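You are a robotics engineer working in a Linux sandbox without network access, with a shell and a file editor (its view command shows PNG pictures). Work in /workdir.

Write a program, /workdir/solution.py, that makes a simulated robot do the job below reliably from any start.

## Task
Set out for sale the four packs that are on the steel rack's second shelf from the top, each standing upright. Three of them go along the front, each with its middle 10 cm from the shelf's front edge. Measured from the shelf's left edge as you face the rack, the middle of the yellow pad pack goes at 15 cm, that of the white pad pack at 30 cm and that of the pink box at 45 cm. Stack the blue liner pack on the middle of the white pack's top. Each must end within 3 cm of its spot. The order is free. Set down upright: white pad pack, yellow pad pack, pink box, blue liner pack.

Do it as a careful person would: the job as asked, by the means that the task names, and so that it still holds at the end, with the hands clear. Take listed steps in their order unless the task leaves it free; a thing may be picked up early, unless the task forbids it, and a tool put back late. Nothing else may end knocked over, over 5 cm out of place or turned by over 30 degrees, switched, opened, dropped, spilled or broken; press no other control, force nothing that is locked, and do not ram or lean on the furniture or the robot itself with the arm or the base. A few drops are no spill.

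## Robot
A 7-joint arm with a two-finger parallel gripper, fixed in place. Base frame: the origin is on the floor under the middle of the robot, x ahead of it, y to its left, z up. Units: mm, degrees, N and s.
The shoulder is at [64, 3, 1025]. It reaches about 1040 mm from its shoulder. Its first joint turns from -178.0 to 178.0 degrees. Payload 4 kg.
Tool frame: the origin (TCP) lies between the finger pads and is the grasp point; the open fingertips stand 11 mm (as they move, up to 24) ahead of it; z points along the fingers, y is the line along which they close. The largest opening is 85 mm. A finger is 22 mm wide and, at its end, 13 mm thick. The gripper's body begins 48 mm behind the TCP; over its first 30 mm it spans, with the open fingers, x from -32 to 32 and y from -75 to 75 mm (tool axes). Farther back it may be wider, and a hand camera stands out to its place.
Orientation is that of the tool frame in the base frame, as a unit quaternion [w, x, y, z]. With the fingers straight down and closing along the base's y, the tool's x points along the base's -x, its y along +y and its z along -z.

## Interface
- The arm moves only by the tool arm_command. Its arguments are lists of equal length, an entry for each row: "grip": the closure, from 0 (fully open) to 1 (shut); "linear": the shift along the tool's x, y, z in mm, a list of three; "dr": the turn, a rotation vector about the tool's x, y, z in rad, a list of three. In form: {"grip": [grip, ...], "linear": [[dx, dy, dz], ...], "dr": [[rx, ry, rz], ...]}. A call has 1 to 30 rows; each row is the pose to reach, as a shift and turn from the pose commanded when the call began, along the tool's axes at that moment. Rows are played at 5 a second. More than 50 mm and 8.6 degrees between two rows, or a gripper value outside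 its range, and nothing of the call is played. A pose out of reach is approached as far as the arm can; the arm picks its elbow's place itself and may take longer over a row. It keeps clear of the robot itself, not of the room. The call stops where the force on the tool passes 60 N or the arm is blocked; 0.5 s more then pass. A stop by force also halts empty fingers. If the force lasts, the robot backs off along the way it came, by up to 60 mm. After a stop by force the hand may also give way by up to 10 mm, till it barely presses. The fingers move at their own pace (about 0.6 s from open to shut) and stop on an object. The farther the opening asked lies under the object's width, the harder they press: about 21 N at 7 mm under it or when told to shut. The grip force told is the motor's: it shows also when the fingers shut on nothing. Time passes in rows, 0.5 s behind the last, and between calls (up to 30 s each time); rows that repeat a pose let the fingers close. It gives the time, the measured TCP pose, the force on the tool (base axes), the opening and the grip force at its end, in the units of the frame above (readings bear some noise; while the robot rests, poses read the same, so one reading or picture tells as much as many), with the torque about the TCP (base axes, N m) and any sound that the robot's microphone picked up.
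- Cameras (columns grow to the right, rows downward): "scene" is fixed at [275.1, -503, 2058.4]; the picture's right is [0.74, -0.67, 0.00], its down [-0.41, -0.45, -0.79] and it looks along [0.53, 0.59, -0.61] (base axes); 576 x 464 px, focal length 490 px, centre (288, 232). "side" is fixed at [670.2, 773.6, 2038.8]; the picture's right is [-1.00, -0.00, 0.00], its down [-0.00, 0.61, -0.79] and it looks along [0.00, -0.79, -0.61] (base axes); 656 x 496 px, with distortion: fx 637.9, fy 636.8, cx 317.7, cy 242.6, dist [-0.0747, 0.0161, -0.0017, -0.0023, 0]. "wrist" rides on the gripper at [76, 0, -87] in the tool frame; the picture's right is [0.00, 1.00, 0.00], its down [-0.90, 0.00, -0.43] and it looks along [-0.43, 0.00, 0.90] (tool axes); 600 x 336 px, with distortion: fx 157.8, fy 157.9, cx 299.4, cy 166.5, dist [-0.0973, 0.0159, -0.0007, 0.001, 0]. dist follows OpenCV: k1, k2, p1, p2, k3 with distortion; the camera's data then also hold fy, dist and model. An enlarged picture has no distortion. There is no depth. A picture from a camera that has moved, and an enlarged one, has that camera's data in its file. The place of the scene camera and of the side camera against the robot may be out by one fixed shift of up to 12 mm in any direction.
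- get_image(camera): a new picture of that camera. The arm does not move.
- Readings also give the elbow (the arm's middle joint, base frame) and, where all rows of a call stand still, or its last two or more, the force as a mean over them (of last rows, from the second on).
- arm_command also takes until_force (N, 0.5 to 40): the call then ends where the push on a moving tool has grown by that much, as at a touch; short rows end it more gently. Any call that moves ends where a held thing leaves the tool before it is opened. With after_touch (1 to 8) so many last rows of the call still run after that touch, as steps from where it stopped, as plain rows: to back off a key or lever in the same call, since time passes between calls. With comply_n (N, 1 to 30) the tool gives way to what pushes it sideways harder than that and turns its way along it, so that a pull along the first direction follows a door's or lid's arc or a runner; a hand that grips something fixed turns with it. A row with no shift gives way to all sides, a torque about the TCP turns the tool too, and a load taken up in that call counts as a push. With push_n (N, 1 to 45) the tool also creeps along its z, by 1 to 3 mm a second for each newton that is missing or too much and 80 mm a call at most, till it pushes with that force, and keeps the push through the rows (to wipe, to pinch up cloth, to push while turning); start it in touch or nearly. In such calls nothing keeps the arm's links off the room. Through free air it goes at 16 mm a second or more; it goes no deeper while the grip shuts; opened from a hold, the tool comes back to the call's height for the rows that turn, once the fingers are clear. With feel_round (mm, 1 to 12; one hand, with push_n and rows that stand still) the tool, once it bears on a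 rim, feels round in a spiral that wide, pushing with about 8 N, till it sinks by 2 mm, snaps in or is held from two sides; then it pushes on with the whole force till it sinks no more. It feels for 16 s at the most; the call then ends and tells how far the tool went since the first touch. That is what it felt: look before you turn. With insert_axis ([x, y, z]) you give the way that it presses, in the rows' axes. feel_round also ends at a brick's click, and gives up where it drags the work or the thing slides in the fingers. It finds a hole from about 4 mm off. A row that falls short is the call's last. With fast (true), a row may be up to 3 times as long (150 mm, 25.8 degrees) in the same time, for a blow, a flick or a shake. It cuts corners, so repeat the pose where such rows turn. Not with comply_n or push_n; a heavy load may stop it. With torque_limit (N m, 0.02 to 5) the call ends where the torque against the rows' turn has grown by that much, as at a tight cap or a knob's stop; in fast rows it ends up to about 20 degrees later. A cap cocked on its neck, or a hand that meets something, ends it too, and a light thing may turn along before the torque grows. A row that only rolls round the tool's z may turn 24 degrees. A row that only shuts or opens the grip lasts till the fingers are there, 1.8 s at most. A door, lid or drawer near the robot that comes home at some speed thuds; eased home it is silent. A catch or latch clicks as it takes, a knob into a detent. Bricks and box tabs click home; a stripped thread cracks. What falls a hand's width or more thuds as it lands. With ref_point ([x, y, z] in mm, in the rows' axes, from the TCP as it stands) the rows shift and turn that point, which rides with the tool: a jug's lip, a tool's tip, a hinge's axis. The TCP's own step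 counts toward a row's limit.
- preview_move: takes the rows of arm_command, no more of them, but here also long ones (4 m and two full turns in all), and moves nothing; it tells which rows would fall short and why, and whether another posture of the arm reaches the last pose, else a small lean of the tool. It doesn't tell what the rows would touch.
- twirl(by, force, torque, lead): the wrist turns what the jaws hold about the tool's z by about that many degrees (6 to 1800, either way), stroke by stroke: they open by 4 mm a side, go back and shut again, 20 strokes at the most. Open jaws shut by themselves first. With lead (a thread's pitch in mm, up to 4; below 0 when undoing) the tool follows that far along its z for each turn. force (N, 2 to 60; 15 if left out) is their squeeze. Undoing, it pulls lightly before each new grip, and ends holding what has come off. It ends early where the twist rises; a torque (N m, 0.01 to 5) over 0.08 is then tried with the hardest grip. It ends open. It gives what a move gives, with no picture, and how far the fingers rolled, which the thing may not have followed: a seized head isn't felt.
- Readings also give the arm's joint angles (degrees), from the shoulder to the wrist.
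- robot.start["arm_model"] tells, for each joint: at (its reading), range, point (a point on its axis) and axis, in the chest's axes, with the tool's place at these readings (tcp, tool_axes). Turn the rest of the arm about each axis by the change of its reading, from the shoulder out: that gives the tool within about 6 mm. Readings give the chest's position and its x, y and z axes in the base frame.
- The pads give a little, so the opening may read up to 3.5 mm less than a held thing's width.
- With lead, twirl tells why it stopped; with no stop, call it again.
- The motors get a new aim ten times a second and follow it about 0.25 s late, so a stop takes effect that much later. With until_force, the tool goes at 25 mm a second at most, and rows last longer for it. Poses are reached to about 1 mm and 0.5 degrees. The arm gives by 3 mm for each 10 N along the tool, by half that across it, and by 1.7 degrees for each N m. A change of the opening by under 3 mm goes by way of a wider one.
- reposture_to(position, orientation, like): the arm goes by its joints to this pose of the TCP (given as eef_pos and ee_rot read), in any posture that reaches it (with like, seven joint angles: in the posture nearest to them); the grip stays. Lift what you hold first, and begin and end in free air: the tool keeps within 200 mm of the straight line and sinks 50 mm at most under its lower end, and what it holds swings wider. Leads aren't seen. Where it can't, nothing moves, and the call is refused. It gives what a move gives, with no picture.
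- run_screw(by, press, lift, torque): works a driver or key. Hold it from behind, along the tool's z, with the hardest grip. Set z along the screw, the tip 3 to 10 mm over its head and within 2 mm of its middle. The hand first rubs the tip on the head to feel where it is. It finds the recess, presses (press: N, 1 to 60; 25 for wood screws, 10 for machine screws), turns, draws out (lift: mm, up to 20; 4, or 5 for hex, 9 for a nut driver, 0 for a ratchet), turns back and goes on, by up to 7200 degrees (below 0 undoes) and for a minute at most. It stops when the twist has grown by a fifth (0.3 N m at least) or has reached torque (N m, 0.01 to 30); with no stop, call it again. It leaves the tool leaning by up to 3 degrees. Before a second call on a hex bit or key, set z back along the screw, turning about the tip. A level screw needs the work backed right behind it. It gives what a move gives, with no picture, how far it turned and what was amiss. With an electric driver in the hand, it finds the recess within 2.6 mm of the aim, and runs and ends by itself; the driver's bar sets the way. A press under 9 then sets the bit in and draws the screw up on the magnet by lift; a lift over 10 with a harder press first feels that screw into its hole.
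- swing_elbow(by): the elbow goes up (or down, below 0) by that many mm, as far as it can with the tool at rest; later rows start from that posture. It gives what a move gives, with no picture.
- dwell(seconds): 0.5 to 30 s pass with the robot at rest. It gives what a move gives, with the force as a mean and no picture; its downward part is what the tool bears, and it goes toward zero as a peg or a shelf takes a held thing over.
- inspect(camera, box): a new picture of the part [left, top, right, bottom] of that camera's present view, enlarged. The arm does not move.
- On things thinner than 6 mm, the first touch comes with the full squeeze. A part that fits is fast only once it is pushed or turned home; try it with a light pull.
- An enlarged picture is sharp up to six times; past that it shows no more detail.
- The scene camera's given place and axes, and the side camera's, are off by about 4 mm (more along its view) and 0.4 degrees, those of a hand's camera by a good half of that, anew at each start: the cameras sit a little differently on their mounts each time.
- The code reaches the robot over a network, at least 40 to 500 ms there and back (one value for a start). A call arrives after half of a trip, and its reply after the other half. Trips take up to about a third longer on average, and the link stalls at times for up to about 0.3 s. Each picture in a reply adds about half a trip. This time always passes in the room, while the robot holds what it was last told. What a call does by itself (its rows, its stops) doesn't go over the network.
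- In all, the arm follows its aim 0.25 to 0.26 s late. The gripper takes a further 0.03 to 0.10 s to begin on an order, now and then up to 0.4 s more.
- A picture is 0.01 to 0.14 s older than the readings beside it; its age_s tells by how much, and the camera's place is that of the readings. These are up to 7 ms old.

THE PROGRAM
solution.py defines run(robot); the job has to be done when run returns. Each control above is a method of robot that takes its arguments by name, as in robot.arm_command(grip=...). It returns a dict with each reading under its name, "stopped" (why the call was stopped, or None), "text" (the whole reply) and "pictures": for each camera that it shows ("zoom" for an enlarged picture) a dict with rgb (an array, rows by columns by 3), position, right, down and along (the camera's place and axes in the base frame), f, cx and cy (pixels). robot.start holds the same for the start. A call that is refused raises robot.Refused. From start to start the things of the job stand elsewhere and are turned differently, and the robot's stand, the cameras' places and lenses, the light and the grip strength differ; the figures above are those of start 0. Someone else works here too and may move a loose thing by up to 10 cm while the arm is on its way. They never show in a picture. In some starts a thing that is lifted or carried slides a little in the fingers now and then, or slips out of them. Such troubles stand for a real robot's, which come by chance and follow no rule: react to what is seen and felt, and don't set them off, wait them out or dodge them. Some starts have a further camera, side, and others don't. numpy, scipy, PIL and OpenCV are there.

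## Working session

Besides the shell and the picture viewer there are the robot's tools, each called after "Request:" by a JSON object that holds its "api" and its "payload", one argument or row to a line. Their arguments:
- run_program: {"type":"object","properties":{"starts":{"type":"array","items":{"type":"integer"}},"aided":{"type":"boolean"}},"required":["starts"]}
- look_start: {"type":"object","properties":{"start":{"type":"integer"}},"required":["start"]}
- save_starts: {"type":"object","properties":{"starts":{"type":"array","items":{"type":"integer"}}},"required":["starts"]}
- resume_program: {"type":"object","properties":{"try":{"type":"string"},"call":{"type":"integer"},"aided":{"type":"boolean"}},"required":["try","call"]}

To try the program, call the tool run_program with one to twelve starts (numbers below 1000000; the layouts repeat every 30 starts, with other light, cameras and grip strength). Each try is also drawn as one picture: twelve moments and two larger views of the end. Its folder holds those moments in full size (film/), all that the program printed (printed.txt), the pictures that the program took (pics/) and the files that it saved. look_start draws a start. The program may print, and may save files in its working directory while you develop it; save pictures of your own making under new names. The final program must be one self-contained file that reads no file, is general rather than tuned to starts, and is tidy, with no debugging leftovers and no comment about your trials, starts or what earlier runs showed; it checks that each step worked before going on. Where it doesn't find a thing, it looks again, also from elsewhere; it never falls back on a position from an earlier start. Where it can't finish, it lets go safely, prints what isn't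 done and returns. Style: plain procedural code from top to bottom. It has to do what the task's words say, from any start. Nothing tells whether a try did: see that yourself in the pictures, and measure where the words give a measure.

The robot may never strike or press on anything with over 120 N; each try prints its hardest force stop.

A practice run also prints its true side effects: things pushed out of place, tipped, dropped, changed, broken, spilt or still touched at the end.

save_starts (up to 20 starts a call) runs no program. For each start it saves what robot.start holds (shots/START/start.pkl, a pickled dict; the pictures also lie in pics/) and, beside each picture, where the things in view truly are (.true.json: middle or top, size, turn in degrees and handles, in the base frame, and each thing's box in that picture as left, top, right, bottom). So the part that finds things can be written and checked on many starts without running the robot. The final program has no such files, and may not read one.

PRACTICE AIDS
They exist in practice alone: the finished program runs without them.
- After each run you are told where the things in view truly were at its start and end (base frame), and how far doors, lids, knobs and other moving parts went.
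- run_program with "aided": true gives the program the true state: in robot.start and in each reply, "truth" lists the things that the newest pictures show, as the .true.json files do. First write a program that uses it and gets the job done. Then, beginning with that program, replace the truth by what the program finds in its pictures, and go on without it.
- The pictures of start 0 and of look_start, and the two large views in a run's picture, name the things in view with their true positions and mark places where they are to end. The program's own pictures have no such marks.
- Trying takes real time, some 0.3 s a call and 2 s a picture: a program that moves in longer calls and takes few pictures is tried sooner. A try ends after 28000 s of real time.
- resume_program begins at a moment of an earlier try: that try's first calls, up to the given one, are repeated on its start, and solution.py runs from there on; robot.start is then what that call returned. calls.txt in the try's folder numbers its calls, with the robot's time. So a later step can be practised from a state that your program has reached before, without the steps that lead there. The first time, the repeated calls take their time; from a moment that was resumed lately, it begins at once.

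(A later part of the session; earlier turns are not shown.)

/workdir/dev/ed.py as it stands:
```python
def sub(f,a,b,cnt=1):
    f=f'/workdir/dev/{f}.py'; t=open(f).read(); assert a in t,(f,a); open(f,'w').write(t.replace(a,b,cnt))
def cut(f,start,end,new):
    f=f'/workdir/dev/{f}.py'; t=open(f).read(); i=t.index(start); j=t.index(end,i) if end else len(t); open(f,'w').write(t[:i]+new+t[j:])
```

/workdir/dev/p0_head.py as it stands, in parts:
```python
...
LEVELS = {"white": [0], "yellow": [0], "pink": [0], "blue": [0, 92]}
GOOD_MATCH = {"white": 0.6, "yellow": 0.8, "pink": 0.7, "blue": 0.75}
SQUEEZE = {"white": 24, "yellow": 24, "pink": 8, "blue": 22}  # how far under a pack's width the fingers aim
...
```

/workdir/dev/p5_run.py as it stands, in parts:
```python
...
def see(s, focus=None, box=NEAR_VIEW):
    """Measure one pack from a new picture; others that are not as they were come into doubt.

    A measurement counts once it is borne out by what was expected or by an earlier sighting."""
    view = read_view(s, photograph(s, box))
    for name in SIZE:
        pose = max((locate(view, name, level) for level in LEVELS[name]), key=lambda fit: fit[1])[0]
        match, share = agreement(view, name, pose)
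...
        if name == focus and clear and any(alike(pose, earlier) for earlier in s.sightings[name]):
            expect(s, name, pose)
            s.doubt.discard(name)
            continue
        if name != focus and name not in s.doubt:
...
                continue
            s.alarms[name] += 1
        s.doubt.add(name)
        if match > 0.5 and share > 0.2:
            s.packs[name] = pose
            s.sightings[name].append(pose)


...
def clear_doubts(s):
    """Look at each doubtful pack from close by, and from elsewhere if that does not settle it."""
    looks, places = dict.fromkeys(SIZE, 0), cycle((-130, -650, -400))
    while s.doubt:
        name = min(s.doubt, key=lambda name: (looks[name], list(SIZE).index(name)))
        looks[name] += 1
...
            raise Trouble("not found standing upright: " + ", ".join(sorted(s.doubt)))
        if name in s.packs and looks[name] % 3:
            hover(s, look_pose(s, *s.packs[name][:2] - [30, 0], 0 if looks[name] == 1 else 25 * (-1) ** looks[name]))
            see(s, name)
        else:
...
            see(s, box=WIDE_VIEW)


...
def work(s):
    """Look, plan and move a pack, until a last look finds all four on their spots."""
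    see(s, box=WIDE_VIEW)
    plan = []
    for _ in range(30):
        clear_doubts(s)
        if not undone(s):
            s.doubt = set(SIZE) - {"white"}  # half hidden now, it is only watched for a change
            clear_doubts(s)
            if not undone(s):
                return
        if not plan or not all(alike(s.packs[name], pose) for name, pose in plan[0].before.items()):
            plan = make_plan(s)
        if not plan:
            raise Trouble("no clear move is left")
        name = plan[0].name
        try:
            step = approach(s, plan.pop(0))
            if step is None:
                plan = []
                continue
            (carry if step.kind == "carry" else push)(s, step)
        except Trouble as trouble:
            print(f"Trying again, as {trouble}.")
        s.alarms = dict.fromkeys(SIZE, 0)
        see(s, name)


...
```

```bash
cd /workdir; cat > /tmp/e.py <<'E'
import sys; sys.path.insert(0,'/workdir/dev')
from ed import *
sub('p5_run','if name != focus and name not in s.doubt:','if name not in s.doubt and not (name == focus and clear):')
sub('p5_run','if match > 0.5 and share > 0.2:','if match > 0.45 and share > 0.2:')
sub('p0_head','"white": 0.6','"white": 0.55')
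sub('p5_run','s.doubt = set(SIZE) - {"white"}  # half hidden now, it is only watched for a change\n','s.doubt = set(SIZE)\n')
sub('p5_run','''        see(s, name)


def run''','''        s.doubt.add(name)
        see(s, name)


def run''')
E
python /tmp/e.py; cat solution.py
```

```text
import sys; sys.path.insert(0,'/workdir/dev')
from devtools import source
exec(source(['p0_head','p1_geometry','p2a_rack','p2b_packs','p3_motion','p4_plan','p5_run','watch']))
```

Request:
{"api": "run_program", "payload": {
  "starts": [14,44,49,31,35,36,37,42,43,32,38,40],
  "aided": true
}}

```text
start 14: the program ran to its end; ended at 300 s after 120 calls; force stops 0; side effects: none; picture: runs/015_start14/film.png
truly, at the start (base frame, mm): white pad pack middle [625.0, 400.0, 1424.0], turned 0.0 degrees; third shelf's left panel top [708.0, 95.0, 1377.0], turned -90.0 degrees; yellow pad pack middle [568.0, 10.0, 1431.0], turned 0.0 degrees; pink tampon box middle [548.0, -155.0, 1427.0], turned 105.0 degrees; blue liner pack middle [727.0, -57.0, 1418.0], turned -1.0 degrees; black night pad pack middle [695.0, 179.0, 933.0], turned -74.0 degrees; bagged cloth pack middle [712.0, 192.0, 912.0], turned -61.0 degrees; blue tissue multipack middle [704.0, 188.0, 861.0], turned -88.0 degrees; black night pad pack middle [714.0, 88.0, 938.0], turned -81.0 degrees
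truly, at the end (base frame, mm): white pad pack middle [553.0, 148.0, 1424.0]; third shelf's left panel top [708.0, 95.0, 1377.0], turned -90.0 degrees; yellow pad pack middle [551.0, 302.0, 1430.0]; pink tampon box middle [555.0, -2.0, 1427.0]; blue liner pack middle [555.0, 149.0, 1509.0]
push w [187. -50.  12.]; carry w [ 290. -300.    0.]; carry y [ 100. -150.    0.]; carry w [ 100. -300.    0.]; carry b [ 100. -300.    0.]; push p [ 101. -634.  -59.]; carry p [ 100. -450.    0.]; All four packs are set out.

start 44: the program ran to its end; ended at 359 s after 145 calls; force stops 0; side effects: none; picture: runs/015_start44/film.png
truly, at the start (base frame, mm): white pad pack middle [625.0, 400.0, 1424.0], turned 0.0 degrees; third shelf's left panel top [708.0, 95.0, 1377.0], turned -90.0 degrees; yellow pad pack middle [568.0, 10.0, 1431.0], turned 0.0 degrees; pink tampon box middle [548.0, -155.0, 1427.0], turned 105.0 degrees; blue liner pack middle [727.0, -57.0, 1418.0], turned -1.0 degrees; black night pad pack middle [695.0, 179.0, 933.0], turned -74.0 degrees; bagged cloth pack middle [712.0, 192.0, 912.0], turned -61.0 degrees; blue tissue multipack middle [704.0, 188.0, 861.0], turned -88.0 degrees; black night pad pack middle [714.0, 88.0, 938.0], turned -81.0 degrees
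truly, at the end (base frame, mm): white pad pack middle [550.0, 149.0, 1424.0]; third shelf's left panel top [708.0, 95.0, 1377.0], turned -90.0 degrees; yellow pad pack middle [557.0, 302.0, 1430.0]; pink tampon box middle [554.0, 3.0, 1427.0]; blue liner pack middle [544.0, 152.0, 1509.0]
carry y [ 290. -180.    0.]; push w [186. -55.  12.]; carry w [  90. -300.   25.]; carry y [ 100. -150.  -20.]; carry b [  90. -300.   25.]; push p [  98. -623.  -65.]; carry p [ 100. -450.    0.]; Stopping, as not found standing upright: white.
Not on its spot: white, blue

start 49: the program ran to its end; ended at 273 s after 118 calls; force stops 0; side effects: none; picture: runs/015_start49/film.png
truly, at the start (base frame, mm): white pad pack middle [715.0, 330.0, 1424.0], turned 0.0 degrees; third shelf's left panel top [858.0, 45.0, 1377.0], turned -90.0 degrees; yellow pad pack middle [674.0, -51.0, 1431.0], turned 0.0 degrees; pink tampon box middle [714.0, -212.0, 1427.0], turned -13.0 degrees; blue liner pack middle [823.0, -107.0, 1418.0], turned 170.0 degrees; upper tea carton flap middle [721.0, -133.0, 929.0], turned to 41.9 degrees (shut 0.0, open 140.0)
truly, at the end (base frame, mm): white pad pack middle [704.0, 107.0, 1423.0]; third shelf's left panel top [858.0, 45.0, 1377.0], turned -90.0 degrees; yellow pad pack middle [704.0, 254.0, 1430.0]; pink tampon box middle [704.0, -44.0, 1427.0]; blue liner pack middle [705.0, 104.0, 1508.0]
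truly, parts that move: upper tea carton flap turns from 0 (shut) to 140 (open) degrees: 41.9 at the start, 41.9 to 41.9 on the way, 41.9 at the end
push w [140. -76.  15.]; carry w [ 290. -300.    0.]; carry y [ 100. -150.    0.]; carry w [ 100. -300.    0.]; carry b [ 100. -300.    0.]; carry p [ 100. -450.    0.]; All four packs are set out.

start 31: the program ran to its end; ended at 279 s after 121 calls; force stops 0; side effects: none; picture: runs/015_start31/film.png
truly, at the start (base frame, mm): white pad pack middle [749.0, 325.0, 1424.0], turned 0.0 degrees; third shelf's left panel top [858.0, 45.0, 1377.0], turned -90.0 degrees; yellow pad pack middle [690.0, -42.0, 1431.0], turned 0.0 degrees; pink tampon box middle [692.0, -192.0, 1427.0], turned -7.0 degrees; blue liner pack middle [850.0, -112.0, 1418.0], turned -4.0 degrees; upper tea carton flap middle [721.0, -133.0, 929.0], turned to 41.9 degrees (shut 0.0, open 140.0)
truly, at the end (base frame, mm): white pad pack middle [703.0, 101.0, 1423.0]; third shelf's left panel top [858.0, 45.0, 1377.0], turned -90.0 degrees; yellow pad pack middle [702.0, 254.0, 1430.0]; pink tampon box middle [703.0, -48.0, 1427.0]; blue liner pack middle [704.0, 103.0, 1509.0]
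truly, parts that move: upper tea carton flap turns from 0 (shut) to 140 (open) degrees: 41.9 at the start, 41.9 to 41.9 on the way, 41.9 at the end
carry p [  90. -660.    0.]; push w [174. -82.  16.]; carry w [ 290. -300.    0.]; carry y [ 100. -150.    0.]; carry w [ 100. -300.    0.]; carry b [ 100. -300.    0.]; carry p [ 100. -450.    0.]; All four packs are set out.

start 35: the program ran to its end; ended at 448 s after 165 calls; force stops 0; side effects: none; picture: runs/015_start35/film.png
truly, at the start (base frame, mm): white pad pack middle [559.0, 140.0, 1424.0], turned 0.0 degrees; third shelf's left panel top [658.0, -5.0, 1377.0], turned -90.0 degrees; yellow pad pack middle [498.0, -91.0, 1431.0], turned 0.0 degrees; pink tampon box middle [513.0, -295.0, 1427.0], turned 166.0 degrees; blue liner pack middle [634.0, -186.0, 1418.0], turned 64.0 degrees; black night pad pack middle [645.0, 79.0, 933.0], turned -74.0 degrees; bagged cloth pack middle [662.0, 92.0, 912.0], turned -61.0 degrees; black night pad pack middle [664.0, -12.0, 938.0], turned -81.0 degrees; blue tissue multipack middle [654.0, 88.0, 861.0], turned -88.0 degrees; upper tea carton flap middle [521.0, -183.0, 929.0], turned to 41.9 degrees (shut 0.0, open 140.0); barley tea drink box middle [591.0, -129.0, 882.0], turned -90.0 degrees; black night pad pack middle [695.0, -55.0, 941.0], turned -95.0 degrees
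truly, at the end (base frame, mm): white pad pack middle [504.0, 48.0, 1423.0]; third shelf's left panel top [658.0, -5.0, 1377.0], turned -90.0 degrees; yellow pad pack middle [505.0, 200.0, 1430.0]; pink tampon box middle [504.0, -100.0, 1427.0]; blue liner pack middle [508.0, 47.0, 1508.0]
truly, parts that move: upper tea carton flap turns from 0 (shut) to 140 (open) degrees: 41.9 at the start, 41.9 to 41.9 on the way, 41.9 at the end
carry y [ 290. -300.   25.]; push b [ 213. -586.  107.]; carry w [  90. -480.    0.]; carry y [ 100. -150.   20.]; carry w [ 100. -300.    0.]; carry b [ 102. -302.    6.]; carry p [ 100. -450.    0.]; All four packs are set out.

start 36: the program ran to its end; ended at 318 s after 123 calls; force stops 0; side effects: none; picture: runs/015_start36/film.png
truly, at the start (base frame, mm): white pad pack middle [733.0, 244.0, 1424.0], turned 0.0 degrees; third shelf's left panel top [858.0, 45.0, 1377.0], turned -90.0 degrees; yellow pad pack middle [708.0, -36.0, 1431.0], turned 0.0 degrees; pink tampon box middle [684.0, -178.0, 1427.0], turned -28.0 degrees; blue liner pack middle [840.0, -109.0, 1418.0], turned -101.0 degrees; upper tea carton flap middle [721.0, -133.0, 929.0], turned to 41.9 degrees (shut 0.0, open 140.0)
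truly, at the end (base frame, mm): white pad pack middle [702.0, 104.0, 1423.0]; third shelf's left panel top [858.0, 45.0, 1377.0], turned -90.0 degrees; yellow pad pack middle [702.0, 255.0, 1430.0]; pink tampon box middle [701.0, -47.0, 1427.0]; blue liner pack middle [706.0, 101.0, 1508.0]
truly, parts that move: upper tea carton flap turns from 0 (shut) to 140 (open) degrees: 41.9 at the start, 41.9 to 41.9 on the way, 41.9 at the end
carry p [  90. -720.    0.]; carry w [ 290. -300.    0.]; carry y [ 100. -150.    0.]; push b [ 267. -442.   24.]; carry w [ 100. -300.    0.]; carry b [ 100. -300.    0.]; carry p [ 100. -450.    0.]; All four packs are set out.

start 37: the program ran to its end; ended at 314 s after 125 calls; force stops 0; side effects: none; picture: runs/015_start37/film.png
truly, at the start (base frame, mm): white pad pack middle [511.0, 167.0, 1424.0], turned 0.0 degrees; third shelf's left panel top [658.0, -55.0, 1377.0], turned -90.0 degrees; yellow pad pack middle [485.0, -151.0, 1431.0], turned 0.0 degrees; pink tampon box middle [485.0, -316.0, 1427.0], turned 84.0 degrees; blue liner pack middle [654.0, -241.0, 1418.0], turned -161.0 degrees; black night pad pack middle [645.0, 29.0, 933.0], turned -74.0 degrees; bagged cloth pack middle [662.0, 42.0, 912.0], turned -61.0 degrees; black night pad pack middle [664.0, -62.0, 938.0], turned -81.0 degrees; blue tissue multipack middle [654.0, 38.0, 861.0], turned -88.0 degrees; upper tea carton flap middle [521.0, -233.0, 929.0], turned to 41.9 degrees (shut 0.0, open 140.0)
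truly, at the end (base frame, mm): white pad pack middle [501.0, -1.0, 1424.0]; third shelf's left panel top [658.0, -55.0, 1377.0], turned -90.0 degrees; yellow pad pack middle [497.0, 151.0, 1430.0]; pink tampon box middle [501.0, -151.0, 1427.0]; blue liner pack middle [504.0, 1.0, 1510.0]
truly, parts that move: upper tea carton flap turns from 0 (shut) to 140 (open) degrees: 41.9 at the start, 41.9 to 41.9 on the way, 41.9 at the end
carry w [ 290. -300.    0.]; carry y [ 100. -150.    0.]; carry p [  90. -720.    0.]; carry w [ 100. -300.    0.]; carry b [ 100. -300.    0.]; carry p [ 100. -450.    0.]; All four packs are set out.

start 42: the program ran to its end; ended at 383 s after 163 calls; force stops 0; side effects: none; picture: runs/015_start42/film.png
truly, at the start (base frame, mm): white pad pack middle [718.0, 174.0, 1424.0], turned 0.0 degrees; third shelf's left panel top [858.0, 45.0, 1377.0], turned -90.0 degrees; yellow pad pack middle [711.0, -42.0, 1431.0], turned 0.0 degrees; pink tampon box middle [706.0, -165.0, 1427.0], turned -88.0 degrees; blue liner pack middle [853.0, -146.0, 1418.0], turned -68.0 degrees; upper tea carton flap middle [721.0, -133.0, 929.0], turned to 41.9 degrees (shut 0.0, open 140.0)
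truly, at the end (base frame, mm): white pad pack middle [700.0, 103.0, 1424.0]; third shelf's left panel top [858.0, 45.0, 1377.0], turned -90.0 degrees; yellow pad pack middle [703.0, 253.0, 1430.0]; pink tampon box middle [702.0, -47.0, 1427.0]; blue liner pack middle [704.0, 99.0, 1509.0]
truly, parts that move: upper tea carton flap turns from 0 (shut) to 140 (open) degrees: 41.9 at the start, 41.9 to 41.9 on the way, 41.9 at the end
carry y [ 290. -360.    0.]; push p [ 123. -637.  -31.]; push b [ 277. -599.  -27.]; carry w [  90. -540.    0.]; carry y [ 100. -150.    0.]; carry w [ 100. -300.    0.]; carry b [ 100. -300.    0.]; carry p [ 100. -450.    0.]; All four packs are set out.

start 43: the program ran to its end; ended at 291 s after 116 calls; force stops 0; side effects: none; picture: runs/015_start43/film.png
truly, at the start (base frame, mm): white pad pack middle [653.0, 337.0, 1424.0], turned 0.0 degrees; third shelf's left panel top [758.0, 145.0, 1377.0], turned -90.0 degrees; yellow pad pack middle [634.0, 72.0, 1431.0], turned 0.0 degrees; pink tampon box middle [614.0, -127.0, 1427.0], turned -80.0 degrees; blue liner pack middle [738.0, -73.0, 1418.0], turned -171.0 degrees; black night pad pack middle [745.0, 229.0, 933.0], turned -74.0 degrees; bagged cloth pack middle [762.0, 242.0, 912.0], turned -61.0 degrees; upper tea carton flap middle [621.0, -33.0, 929.0], turned to 41.9 degrees (shut 0.0, open 140.0); black night pad pack middle [764.0, 138.0, 938.0], turned -81.0 degrees
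truly, at the end (base frame, mm): white pad pack middle [604.0, 202.0, 1424.0]; third shelf's left panel top [758.0, 145.0, 1377.0], turned -90.0 degrees; yellow pad pack middle [606.0, 349.0, 1430.0]; pink tampon box middle [603.0, 50.0, 1427.0]; blue liner pack middle [606.0, 201.0, 1509.0]
truly, parts that move: upper tea carton flap turns from 0 (shut) to 140 (open) degrees: 41.9 at the start, 41.9 to 41.9 on the way, 41.9 at the end
carry w [ 290. -300.    0.]; push p [ 139. -695.  -23.]; carry y [ 100. -150.    0.]; carry w [ 100. -300.    0.]; carry b [ 100. -300.    0.]; carry p [ 100. -450.    0.]; All four packs are set out.

start 32: the program ran to its end; ended at 330 s after 139 calls; force stops 0; side effects: none; picture: runs/015_start32/film.png
truly, at the start (base frame, mm): white pad pack middle [517.0, 182.0, 1424.0], turned 45.0 degrees; third shelf's left panel top [717.0, 144.0, 1377.0], turned -45.0 degrees; yellow pad pack middle [648.0, -45.0, 1431.0], turned 45.0 degrees; pink tampon box middle [782.0, -181.0, 1427.0], turned 69.0 degrees; blue liner pack middle [856.0, -16.0, 1418.0], turned -2.0 degrees; black night pad pack middle [648.0, 194.0, 933.0], turned -29.0 degrees; bagged cloth pack middle [651.0, 215.0, 912.0], turned -16.0 degrees; black night pad pack middle [726.0, 143.0, 938.0], turned -36.0 degrees; blue tissue multipack middle [648.0, 207.0, 861.0], turned -43.0 degrees; upper tea carton flap middle [746.0, -80.0, 929.0], turned to 41.9 degrees (shut 0.0, open 140.0)
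truly, at the end (base frame, mm): white pad pack middle [566.0, 73.0, 1423.0]; third shelf's left panel top [717.0, 144.0, 1377.0], turned -45.0 degrees; yellow pad pack middle [459.0, 180.0, 1430.0]; pink tampon box middle [673.0, -32.0, 1427.0]; blue liner pack middle [570.0, 74.0, 1508.0]
truly, parts that move: upper tea carton flap turns from 0 (shut) to 140 (open) degrees: 41.9 at the start, 41.9 to 41.9 on the way, 41.9 at the end
carry w [ 290. -300.    0.]; push p [ 111. -613.   -8.]; carry y [ 100. -150.    0.]; carry w [ 100. -300.    0.]; carry p [ 100. -450.    0.]; carry p [ 290. -420.    0.]; carry b [ 100. -297.   -3.]; carry p [ 100. -450.    0.]; All four packs are set out.

start 38: the program ran to its end; ended at 299 s after 120 calls; force stops 0; side effects: none; picture: runs/015_start38/film.png
truly, at the start (base frame, mm): white pad pack middle [745.0, -168.0, 1424.0], turned -45.0 degrees; third shelf's left panel top [639.0, -434.0, 1377.0], turned -135.0 degrees; yellow pad pack middle [470.0, -375.0, 1431.0], turned -45.0 degrees; pink tampon box middle [349.0, -554.0, 1427.0], turned -78.0 degrees; blue liner pack middle [498.0, -597.0, 1418.0], turned 166.0 degrees
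truly, at the end (base frame, mm): white pad pack middle [570.0, -285.0, 1424.0]; third shelf's left panel top [639.0, -434.0, 1377.0], turned -135.0 degrees; yellow pad pack middle [677.0, -177.0, 1430.0]; pink tampon box middle [464.0, -389.0, 1427.0]; blue liner pack middle [571.0, -284.0, 1509.0]
carry w [ 290. -300.    0.]; push b [ 323. -547.  -11.]; carry y [ 100. -150.    0.]; carry w [ 100. -300.    0.]; carry b [ 100. -300.    0.]; carry p [ 100. -450.    0.]; All four packs are set out.

start 40: the program ran to its end; ended at 358 s after 142 calls; force stops 0; side effects: none; picture: runs/015_start40/film.png
truly, at the start (base frame, mm): white pad pack middle [507.0, 9.0, 1424.0], turned 0.0 degrees; third shelf's left panel top [658.0, -155.0, 1377.0], turned -90.0 degrees; yellow pad pack middle [509.0, -230.0, 1431.0], turned 0.0 degrees; pink tampon box middle [523.0, -438.0, 1427.0], turned 127.0 degrees; blue liner pack middle [660.0, -345.0, 1418.0], turned -18.0 degrees; black night pad pack middle [645.0, -71.0, 933.0], turned -74.0 degrees; upper tea carton flap middle [521.0, -333.0, 929.0], turned to 41.9 degrees (shut 0.0, open 140.0); black night pad pack middle [664.0, -162.0, 938.0], turned -81.0 degrees; bagged cloth pack middle [662.0, -58.0, 912.0], turned -61.0 degrees; black night pad pack middle [695.0, -205.0, 941.0], turned -95.0 degrees; blue tissue multipack middle [654.0, -62.0, 861.0], turned -88.0 degrees; lower tea carton flap middle [521.0, -333.0, 821.0], turned to 86.0 degrees (shut 0.0, open 86.0)
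truly, at the end (base frame, mm): white pad pack middle [503.0, -104.0, 1423.0]; third shelf's left panel top [658.0, -155.0, 1377.0], turned -90.0 degrees; yellow pad pack middle [503.0, 49.0, 1430.0]; pink tampon box middle [500.0, -253.0, 1427.0]; blue liner pack middle [505.0, -103.0, 1507.0]
truly, parts that move: upper tea carton flap turns from 0 (shut) to 140 (open) degrees: 41.9 at the start, 41.9 to 41.9 on the way, 41.9 at the end; lower tea carton flap turns from 0 (shut) to 86 (open) degrees: 86 at the start, 86 to 86 on the way, 86 at the end
carry w [ 290. -300.    0.]; carry y [ 100. -150.    0.]; carry w [ 100. -300.    0.]; carry b [ 101. -303.    1.]; carry p [ 100. -450.    0.]; All four packs are set out.
```

```bash
cd /workdir; ls; ls dev; wc -l dev/p*.py; cat runs/015_start44/events.txt | tail -80
```

```text
dev
pics
runs
shots
solution.py
start0
__pycache__
common.py
devtools.py
ed.py
kin.py
mount.pkl
p0_head.py
p1_geometry.py
p2a_rack.py
p2b_packs.py
p3_motion.py
p4_plan.py
p5_run.py
rect.py
t_all.py
t_cal.py
t_col.py
t_cue.py
t_dbg.py
t_edge.py
t_f.py
t_feat.py
t_lay.py
t_loc.py
t_maps.py
t_mont.py
t_now.py
t_null.py
t_plan.py
t_post.py
t_prof.py
t_q.py
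t_rack.py
t_rack2.py
t_ref.py
t_see.py
t_shape.py
t_travel.py
t_unfold.py
t_var.py
t_w.py
watch.py
   52 dev/p0_head.py
  215 dev/p1_geometry.py
  128 dev/p2a_rack.py
  147 dev/p2b_packs.py
  129 dev/p3_motion.py
  252 dev/p4_plan.py
  221 dev/p5_run.py
 1144 total
 see#13 t=93 yellow at [ 200. -179.   92.    0.   22.] doubt [] w[ 1. -1.  6.]k [yellow now [ 295. -179.   -1.    1.   -1.]] y[-2. -2. -1.] p[ 1. -2. -0.]k b[-0. -1.  0.]k
 see#14 t=99 white at [  10. -163.  175.   40.   22.] doubt [] w[ 1. -1.  6.] y[-2. -2. -1.]k p[ 1. -2. -0.]k b[-0. -1.  0.]k
 see#15 t=102 white at [ 12. -85.  63.  20.  30.] doubt [] w[ 2. -3.  3.] y[-2. -2. -1.]k p[ 1. -2. -0.]k b[-0. -1.  0.]k
PUSH white [171. -53.   0.   3.] -> [186. -55.   0.  12.] cost 169 from [ 78. -62.  40.  20.  30.] to [ 94. -76.  40.  20.  30.]
   grip 0 -> 0.0 29.9 F [0.0, -0.3, 0.0] None 
   move {'until_force': 6} at [ 95. -76.  40.  20.  30.] w 0.0 29.9 F [-0.9, -1.0, -0.4] q [ 40.  12. -15.  53.  36.  64. -34.] elb [ 54. -52.   3.] None 
   move {} at [ 63. -86.  46.  20.  30.] w 0.0 29.7 F [0.4, 0.9, 0.0] q [ 41.   8. -16.  56.  36.  65. -35.] elb [ 28. -21.  -1.] None 
   move {} at [  11. -140.  176.   30.   22.] w 0.0 29.5 F [-0.9, -0.7, 1.0] q [ 33.   1. -15.  44.  18.  69. -13.] elb [-12.   9.   2.] None 
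   grip 85 -> 85.2 0.1 F [-0.5, 0.3, 0.6] None 
 see#16 t=117 white at [  11. -140.  176.   30.   22.] doubt [] [white now [184. -54.  -1.   9.  -1.]] w[ 2. -1.  5.] y[-2. -2. -1.]k p[ 1. -2. -0.]k b[-0. -1.  0.]k
 see#17 t=119 white at [  11. -140.  176.   30.   22.] doubt [] w[ 2. -1.  5.] y[-2. -2. -1.]k p[ 1. -2. -0.]k b[-0. -1.  0.]k
 see#18 t=122 white at [ 83. -79.  85.  14.  22.] doubt [] w[ 1. -0. -2.] y[-2. -2. -1.]k p[ 1. -2. -0.]k b[-0. -1.  0.]k
CARRY white [185. -54.   0.   7.] -> [  90. -300.    0.   25.] cost 191 pick [148. -59.  57.  17.  22.]
   move {'until_force': 6} at [149. -59.  57.  17.  22.] w 85.2 0.2 F [-0.1, -0.1, -0.3] q [ 40.  17. -15.  50.  45.  57. -40.] elb [ 53. -51.   4.] None 
   grip 44 -> 45.6 6.7 F [-1.9, -0.7, 0.1] None 
   move {} at [  56. -316.   73.   25.   22.] w 45.3 5.3 F [0.4, 0.7, -1.3] q [ 23. -14.  11.  79. -15.  49.  17.] elb [  1. -13.   0.] None 
   move {'until_force': 5} at [  58. -316.   61.   25.   22.] w 45.3 5.5 F [0.3, 0.7, -0.6] q [ 23. -14.  11.  81. -15.  47.  18.] elb [ -1. -11.  -1.] None 
   move {'until_force': 3} at [  60. -317.   55.   25.   22.] w 45.3 5.4 F [-0.4, -0.4, 1.3] q [ 23. -15.  12.  83. -16.  46.  19.] elb [  1. -13.  -2.] stopped in row 10: the force on the tool changed by as much as was asked; the commanded pose now lies on the row's line, as far along as the tool got 
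   grip 85 -> 85.5 0.1 F [-0.4, 0.0, -0.6] None 
 see#19 t=145 white at [  -3. -346.   82.   25.   22.] doubt [] [white now [  96. -302.    0.   18.   -1.]] w[ 2. -1.  3.] y[-2. -2. -1.]k p[ 1. -2. -0.]k b[-0. -1.  0.]k
   reposture [ 46.  18. -32.  24.  73.  92. -36.] -> [ 61.  16.   7.  25.  48.  87. -33.] True [  63. -182.  174.   -0.   22.] t 151.8
 see#20 t=152 yellow at [  63. -182.  174.   -0.   22.] doubt [] w[ 2. -1.  3.]k y[-2. -2. -3.] p[ 1. -2. -0.]k b[-0. -1.  0.]k
 see#21 t=156 yellow at [ 201. -177.   96.   -1.   22.] doubt [] w[ 2. -1.  3.]k y[-2. -2. -2.] p[ 1. -2. -0.]k b[-0. -1.  0.]k
CARRY yellow [ 293. -181.    0.   -1.] -> [ 100. -150.    0.  -20.] cost 81 pick [ 269. -181.   65.   -1.   22.]
   move {'until_force': 6} at [ 269. -180.   66.   -1.   22.] w 85.5 0.0 F [1.0, 0.2, 0.2] q [ 38.  28.   6.  31.  34.  64. -34.] elb [ 12. -16.   3.] None 
   grip 51 -> 53.2 6.5 F [-1.0, -0.4, 0.8] None 
   move {} at [  77. -141.   80.  -20.   22.] w 53.1 5.5 F [0.0, -0.4, -1.4] q [ 70.  27.  18.  29.  56.  94. -55.] elb [ 20. -14.   5.] None 
   move {'until_force': 5} at [  78. -142.   69.  -20.   22.] w 53.1 4.6 F [0.2, 0.3, -1.1] q [ 71.  26.  18.  35.  56.  92. -58.] elb [ 24. -20.   5.] None 
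   move {'until_force': 3} at [  78. -141.   66.  -20.   22.] w 53.1 4.7 F [-1.0, 0.9, 2.2] q [ 71.  25.  18.  36.  57.  92. -59.] elb [ 27. -17.   7.] stopped in row 7: the force on the tool changed by as much as was asked; the commanded pose now lies on the row's line, as far along as the tool got 
   grip 85 -> 85.3 0.0 F [0.3, -0.3, -0.5] None 
 see#22 t=176 yellow at [  12. -118.   91.  -20.   22.] doubt [] w[ 2. -1.  3.]k [yellow now [ 107. -148.   -1.  -15.   -1.]] y[-2. -2. -1.] p[ 1. -2. -0.]k b[-0. -1.  0.]k
 see#23 t=182 blue at [  77. -510.  173.   -0.   22.] doubt [] w[ 2. -1.  3.]k y[-2. -2. -1.]k p[ 1. -2. -0.]k b[-1. -1.  0.]
 see#24 t=186 blue at [ 191. -508.   84.   -0.   30.] doubt [] w[ 2. -1.  3.]k y[-2. -2. -1.]k p[ 1. -2. -0.]k b[-2. -2. -0.]
CARRY blue [ 275. -509.    0.   -1.] -> [  90. -300.   95.   25.] cost 78 pick [ 256. -509.   49.   -1.   30.]
   move {'until_force': 6} at [ 258. -510.   48.   -1.   30.] w 85.3 0.1 F [-0.3, 0.2, -0.1] q [133. -25. 101.  48.  43.  64. -14.] elb [ 22. -72. -22.] None 
   grip 35 -> 37.3 8.8 F [-1.1, 0.8, 1.5] None 
   move {} at [  73. -307.  161.   25.   30.] w 36.4 6.6 F [-0.5, 0.1, 0.0] q [130. -12.  84.  35.  24.  84.  -2.] elb [ 31. -57.  -6.] None 
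   move {'until_force': 5} at [  74. -308.  146.   25.   30.] w 36.4 6.6 F [-0.7, 0.5, -0.9] q [118. -13.  73.  42.  25.  80.  -4.] elb [ 38. -66. -11.] None 
   move {'until_force': 3} at [  73. -308.  139.   25.   30.] w 36.4 7.2 F [-0.2, -1.1, 1.2] q [114. -14.  69.  45.  25.  78.  -4.] elb [ 40. -73. -12.] stopped in row 9: the force on the tool changed by as much as was asked; the commanded pose now lies on the row's line, as far along as the tool got 
   grip 85 -> 85.2 0.0 F [0.3, -0.4, 0.0] None 
 see#25 t=210 blue at [  14. -336.  177.   25.   30.] doubt [] w[ 2. -1.  4.]k y[-2. -2. -1.]k p[ 1. -2.  1.]k [blue now [  94. -297.   90.   23.   -1.]] b[-3. -4.  3.]
   reposture [ 70. -20.  29.  22.  44. 103.   4.] -> [ 46. -16.  52.  25.   1.  98.  14.] True [-101. -607.  235.    0.   22.] t 218.3
 see#26 t=218 pink at [-101. -607.  235.    0.   22.] doubt [] w[ 2. -1.  4.]k y[-2. -2. -1.]k p[-0. -2. -0.] b[-3. -4.  3.]k
 see#27 t=224 pink at [  67. -527.   98.  -66.   30.] doubt [] w[ 2. -1.  4.]k y[-2. -2. -1.]k p[-1. -2. -0.] b[-3. -4.  3.]k
PLAN p:p[  98. -622.  -65.](106) p(72)
 see#28 t=234 pink at [-104. -607.  235.    0.   22.] doubt [] w[ 2. -1.  4.]k y[-2. -2. -1.]k p[ 1. -2.  0.] b[-3. -4.  3.]k
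 see#29 t=242 pink at [  51. -479.   60.  -60.   30.] doubt [] w[ 2. -1.  3.]k y[-2. -2. -1.]k p[-1. -3. -0.] b[-3. -3.  3.]k
PUSH pink [  97. -608.    0.  -76.] -> [  98. -623.    0.  -65.] cost 106 from [  78. -543.   40.  -60.   30.] to [  68. -561.   40.  -60.   30.]
   grip 0 -> 0.0 29.4 F [0.1, -0.5, 0.0] None 
   move {'until_force': 6} at [  67. -560.   40.  -60.   30.] w 0.0 26.6 F [0.1, 0.6, 0.3] q [ 43.   9.  30.  57.  52.  91. -61.] elb [-2.  7. -1.] None 
   move {} at [  51. -529.   48.  -60.   30.] w 0.0 30.1 F [-0.4, 0.1, 0.3] q [ 47.   9.  28.  55.  55.  97. -63.] elb [ 1. -4. -1.] None 
   move {} at [ -97. -596.  235.  -10.   22.] w 0.0 29.4 F [0.0, -0.8, 0.9] q [ 65. -19.  18.  31.  56. 100.  -8.] elb [ 34. -71. -11.] None 
   grip 85 -> 85.2 0.2 F [0.6, -0.1, -0.4] None 
 see#30 t=258 pink at [ -97. -596.  235.  -10.   22.] doubt [] w[ 2. -1.  3.]k y[-2. -2. -1.]k [pink now [  97. -619.   -1.  -63.   -1.]] p[ 0. -2. -0.] b[-3. -3.  3.]k
   reposture [ 64. -19.  18.  31.  56. 100.  -8.] -> [ 46. -17.  24.  32.  33.  96.  -2.] True [-101. -588.  230.  -10.   23.] t 262.9
   reposture [ 44. -17.  24.  32.  32.  96.  -1.] -> [ 27. -15.  30.  32.  11.  92.   4.] True [-101. -592.  234.  -10.   22.] t 264.9
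 see#31 t=265 pink at [-101. -592.  234.  -10.   22.] doubt [] w[ 2. -1.  3.]k y[-2. -2. -1.]k p[ 1. -2.  0.] b[-3. -3.  3.]k
 see#32 t=270 pink at [  59. -546.   89.  -62.   22.] doubt [] w[ 2. -1.  3.]k y[-2. -2. -1.]k p[-1. -3. -1.] b[-3. -3.  3.]k
CARRY pink [  96. -622.    0.  -64.] -> [ 100. -450.    0.    0.] cost 69 pick [  89. -607.   60.  -64.   22.]
   move {'until_force': 6} at [  89. -607.   60.  -63.   22.] w 85.2 0.1 F [0.9, -1.4, -0.4] q [ -1.  12. -25.  58.  73.  93. -68.] elb [ 13. -34.  -2.] None 
   grip 50 -> 52.4 7.3 F [-0.7, -0.3, 1.3] None 
   move {} at [  85. -450.   77.   -0.   22.] w 52.3 6.3 F [0.2, -0.2, 0.3] q [  6. -13.   4.  78.   5.  47.  -4.] elb [-3. 20. -1.] None 
   move {'until_force': 5} at [  85. -450.   65.   -0.   22.] w 52.3 5.9 F [0.4, 0.7, 0.1] q [  6. -14.   3.  81.   5.  45.  -4.] elb [-2. 21.  1.] None 
   move {'until_force': 3} at [  85. -450.   61.   -0.   22.] w 52.3 6.6 F [-0.2, 1.0, 0.8] q [  6. -14.   3.  82.   5.  44.  -4.] elb [-2. 20.  4.] stopped in row 8: the force on the tool changed by as much as was asked; the commanded pose now lies on the row's line, as far along as the tool got 
   grip 85 -> 84.8 0.0 F [1.0, -0.3, -0.1] None 
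 see#33 t=294 pink at [  16. -450.   89.   -0.   22.] doubt [] w[ 2. -1.  3.]k y[-2. -2. -1.]k [pink now [ 104. -447.   -1.    2.   -1.]] p[-1. -2. -0.] b[-3. -3.  3.]k
 see#34 t=299 white at [ -80. -385.  235.   30.   22.] doubt ['blue', 'pink', 'white', 'yellow'] w[ 0.  5. 12.] y[-1.  1. -2.] p[-1. -2.  0.] b[-3. -3.  4.]
 see#35 t=303 yellow at [ -53. -254.  234.   40.   22.] doubt ['blue', 'pink', 'white'] w[ 0.  5. 12.]k y[-2. -1. -1.] p[-1. -2.  0.]k b[-3. -1. -2.]
 see#36 t=308 pink at [ -98. -448.  233.   -0.   22.] doubt ['blue', 'white'] w[-6.  3. 18.] y[-2. -1. -1.]k p[ 1. -1. -0.] b[-0. -2.  3.]
 see#37 t=312 blue at [ -82. -384.  236.   30.   22.] doubt ['white'] w[ 1.  4. 11.] y[-2. -1. -1.]k p[ 1. -1. -0.]k b[-3. -3.  4.]
 see#38 t=316 white at [ -80. -383.  235.   30.   22.] doubt ['white'] w[ 1.  4. 11.] y[-2. -1. -1.]k p[ 1. -1. -0.]k b[-3. -3.  4.]k
 see#39 t=320 None at [ -73. -239.  233.   40.   22.] doubt ['white'] w[ 1.  4. 11.]k y[-2. -1. -1.]k p[ 1. -1. -0.]k b[-3. -3.  4.]k
 see#40 t=324 white at [ -82. -382.  235.   30.   22.] doubt ['white'] w[ 1.  4. 11.] y[-2. -1. -1.]k p[ 1. -1. -0.]k b[-3. -3.  4.]k
 see#41 t=328 white at [ -79. -382.  235.   30.   22.] doubt ['white'] w[ 1.  5. 10.] y[-2. -1. -1.]k p[ 1. -1. -0.]k b[-3. -3.  4.]k
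 see#42 t=334 None at [ -87. -565.  235.  -30.   22.] doubt ['white'] w[ 27.  52. -79.] y[-2. -1. -1.]k p[ 1. -1. -0.]k b[-3. -3.  4.]k
 see#43 t=340 white at [ -53. -334.  233.   30.   22.] doubt ['white'] w[ 1.  1. -1.] y[-2. -1. -1.]k p[ 1. -1. -0.]k b[-3. -3.  4.]k
 see#44 t=344 white at [ -78. -386.  234.   30.   22.] doubt ['white'] w[ 1.  5. 11.] y[-2. -1. -1.]k p[ 1. -1. -0.]k b[-3. -3.  4.]k
 see#45 t=347 None at [-107. -429.  233.   10.   22.] doubt ['white'] w[ 3.  8. 12.] y[-2. -1. -1.]k p[ 1. -1. -0.]k b[-3. -3.  4.]k
 see#46 t=352 white at [ -78. -380.  235.   30.   22.] doubt ['white'] w[ 1.  4. 11.] y[-2. -1. -1.]k p[ 1. -1. -0.]k b[-3. -3.  4.]k
 see#47 t=355 white at [ -80. -384.  234.   30.   22.] doubt ['white'] w[ 0.  4. 10.] y[-2. -1. -1.]k p[ 1. -1. -0.]k b[-3. -3.  4.]k
```

```bash
cd /workdir; cat dev/p5_run.py
```

```text
# ---------------------------------------------------------------- looking

def photograph(s, box):
    picture = s.robot.inspect(camera="wrist", box=box)["pictures"]["zoom"]
    return dict(picture, position=picture["position"] + s.mount_error @ camera_axes(picture))


def alike(pose, other):
    return np.linalg.norm((pose - other)[:3]) < 14 and abs(wrap(pose[3] - other[3], 180)) < 14


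def has_moved(view, name, known, pose):
    """Whether a view speaks against a pack's known pose, and for the pose that fits it best."""
    match, share = agreement(view, name, known)
    if match < 0.3 and share > 0.4:
        return True
    match, share = agreement(view, name, pose)
    old, new = (overlap(view, name, pack_shape(name), place)[0].sum() for place in (known, pose))
    return match > 0.8 and share > 0.65 and np.linalg.norm((pose - known)[:3]) > 15 and old < 0.85 * new


def see(s, focus=None, box=NEAR_VIEW):
    """Measure one pack from a new picture; others that are not as they were come into doubt.

    A measurement counts once it is borne out by what was expected or by an earlier sighting."""
    view = read_view(s, photograph(s, box))
    for name in SIZE:
        pose = max((locate(view, name, level) for level in LEVELS[name]), key=lambda fit: fit[1])[0]
        match, share = agreement(view, name, pose)
        clear = match > GOOD_MATCH[name] and share > 0.45 and np.linalg.norm(pose[:3] - view["position"]) < 480
        if name == focus and clear and any(alike(pose, earlier) for earlier in s.sightings[name]):
            expect(s, name, pose)
            s.doubt.discard(name)
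            continue
        if name not in s.doubt and not (name == focus and clear):
            if s.alarms[name] >= 2 or not has_moved(view, name, s.packs[name], pose):
                continue
            s.alarms[name] += 1
        s.doubt.add(name)
        if match > 0.45 and share > 0.2:
            s.packs[name] = pose
            s.sightings[name].append(pose)


def expect(s, name, pose):
    s.packs[name], s.sightings[name] = pose, [pose]


def clear_doubts(s):
    """Look at each doubtful pack from close by, and from elsewhere if that does not settle it."""
    looks, places = dict.fromkeys(SIZE, 0), cycle((-130, -650, -400))
    while s.doubt:
        name = min(s.doubt, key=lambda name: (looks[name], list(SIZE).index(name)))
        looks[name] += 1
        if looks[name] > 11:
            raise Trouble("not found standing upright: " + ", ".join(sorted(s.doubt)))
        if name in s.packs and looks[name] % 3:
            hover(s, look_pose(s, *s.packs[name][:2] - [30, 0], 0 if looks[name] == 1 else 25 * (-1) ** looks[name]))
            see(s, name)
        else:
            hover(s, look_pose(s, 60, next(places)))
            see(s, box=WIDE_VIEW)


def look_for_rack(robot):
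    """The rack's pose from the scene camera, or from the side camera if that one is surer."""
    found = []
    for camera in [camera for camera in ("scene", "side") if camera in robot.start["pictures"]] * 2:
        height, width = robot.start["pictures"][camera]["rgb"].shape[:2]
        found.append(find_rack(robot.inspect(camera=camera, box=[0, 0, width, height])["pictures"]["zoom"]))
        rack, score = max(found, key=lambda pair: pair[1])
        if score > 160:
            break
    if score < 140:
        raise Trouble("the rack was not found")
    return rack


def get_ready(s):
    """Bring the hand before the shelf, and measure the rack and the hand's camera from there."""
    start, wrist = s.robot.start, s.robot.start["pictures"]["wrist"]
    s.rack = look_for_rack(s.robot)
    unfold(s, look_pose(s, 20, -450))
    pictures = []
    for y in (-450, -250):
        travel(s, look_pose(s, 70, y))
        pictures += [photograph(s, box) for box in (WIDE_VIEW, [150, 60, 450, 225])]
    s.mount_error = mount_error(start, pictures[1::2])
    for picture in pictures:
        picture["position"] = picture["position"] + s.mount_error @ camera_axes(picture)
    s.rack = refine_rack(s.rack, pictures)[0]
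    place = wrist["position"] + s.mount_error @ camera_axes(wrist) - start["eef_pos"]
    s.camera = place @ measured_axes(start), camera_axes(wrist) @ measured_axes(start)


# ---------------------------------------------------------------- handling the packs

def open_to(s, width):
    s.grip = 1 - width / 85
    s.reading = s.robot.arm_command(grip=[s.grip] * 2, linear=[[0, 0, 0]] * 2, dr=[[0, 0, 0]] * 2)


def holds(s):
    return s.reading["grasp_force"] > 2


def approach(s, step):
    """Go to where the hand waits before a step, and look; the step made exact, or None."""
    for attempt in range(4):
        if attempt == 0:
            hover(s, look_pose(s, *s.packs[step.name][:2] - [30, 0]))
        else:
            travel(s, step.way[0] if step.kind == "carry" else backed(step.way[0], 45))
        see(s, step.name)
        if s.doubt:
            return None
        start = s.packs[step.name]
        moves = pushes(s, step.name, start) if step.kind == "push" else transfers(s, step.name, start, step.end, step.end[3:])
        moves.cost = moves.cost + 0.5 * np.abs(moves.ways - step.way).max(1).sum(1)
        again = choices(s.packs, moves)
        if not again:
            return None
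        shift, step = np.abs(again[0].way[0] - step.way[0]).max(), again[0]
        if attempt and shift < 12:
            return step
    return None


def set_down(s, place):
    """Lower the held pack till it stands."""
    if not move(s, place + [0, 0, 4, 0, 0], step=2, until_force=5):
        move(s, place - [0, 0, 10, 0, 0], step=1, until_force=3)


def carry(s, step):
    """Grasp a pack, carry it along the step's way, set it down and draw the hand back."""
    before, pick, *path, place, _ = step.way
    move(s, before, step=10)
    if move(s, pick, step=8, until_force=6):
        move(s, before, step=10)
        raise Trouble(f"the fingers met something at the {step.name} pack")
    open_to(s, SIZE[step.name][1] - SQUEEZE[step.name])
    stopped = move(s, path, step=15) if holds(s) else "the grasp missed"
    if holds(s):
        if stopped:
            leg = np.linalg.norm(between(np.array([path]), 10)[0] - tool_pose(s), axis=1).argmin() // 10
            move(s, path[leg::-1], step=10)
        set_down(s, pick if stopped else place)
    elif not stopped:
        stopped = "it slipped out"
    here = tool_pose(s)
    expect(s, step.name, np.r_[here[:2], 0, here[3]] if stopped else step.end)
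    open_to(s, 85)
    move(s, backed(here, STAND_OFF), step=10)
    if stopped:
        raise Trouble(f"the {step.name} pack did not arrive: {stopped}")


def push(s, step):
    """Turn or shift a pack with the shut fingertips."""
    open_to(s, 0)
    stopped = move(s, step.way[:-1], step=5, until_force=6)
    move(s, backed(tool_pose(s), 15) + (step.way[-1] - step.way[-2]), step=10)
    expect(s, step.name, step.end)
    travel(s, look_pose(s, *step.end[:2] - [30, 0]), opening=0)
    open_to(s, 85)
    if stopped:
        raise Trouble(f"the push on the {step.name} pack was stopped: {stopped}")


def undone(s):
    return [name for name in SIZE if name in s.doubt or "white" in s.doubt and name == "blue"
            or not in_place(s.packs, name)]


def work(s):
    """Look, plan and move a pack, until a last look finds all four on their spots."""
    see(s, box=WIDE_VIEW)
    plan = []
    for _ in range(30):
        clear_doubts(s)
        if not undone(s):
            s.doubt = set(SIZE)
            clear_doubts(s)
            if not undone(s):
                return
        if not plan or not all(alike(s.packs[name], pose) for name, pose in plan[0].before.items()):
            plan = make_plan(s)
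        if not plan:
            raise Trouble("no clear move is left")
        name = plan[0].name
        try:
            step = approach(s, plan.pop(0))
            if step is None:
                plan = []
                continue
            (carry if step.kind == "carry" else push)(s, step)
        except Trouble as trouble:
            print(f"Trying again, as {trouble}.")
        s.alarms = dict.fromkeys(SIZE, 0)
        s.doubt.add(name)
        see(s, name)


def run(robot):
    start = robot.start
    s = SimpleNamespace(robot=robot, reading=start, arm=read_arm(start), random=np.random.default_rng(0),
                        aim=(np.array(start["eef_pos"]), measured_axes(start)), grip=0, mount_error=np.zeros(3),
                        packs={}, sightings={name: [] for name in SIZE}, doubt=set(SIZE),
                        alarms=dict.fromkeys(SIZE, 0), grasps={name: grasp_places(name) for name in SIZE})
    try:
        get_ready(s)
        try:
            work(s)
        finally:
            hover(s, look_pose(s, 20, -300))
    except (Trouble, robot.Refused) as trouble:
        print(f"Stopping, as {trouble}.")
    print("Not on its spot: " + ", ".join(undone(s)) if undone(s) else "All four packs are set out.")
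```

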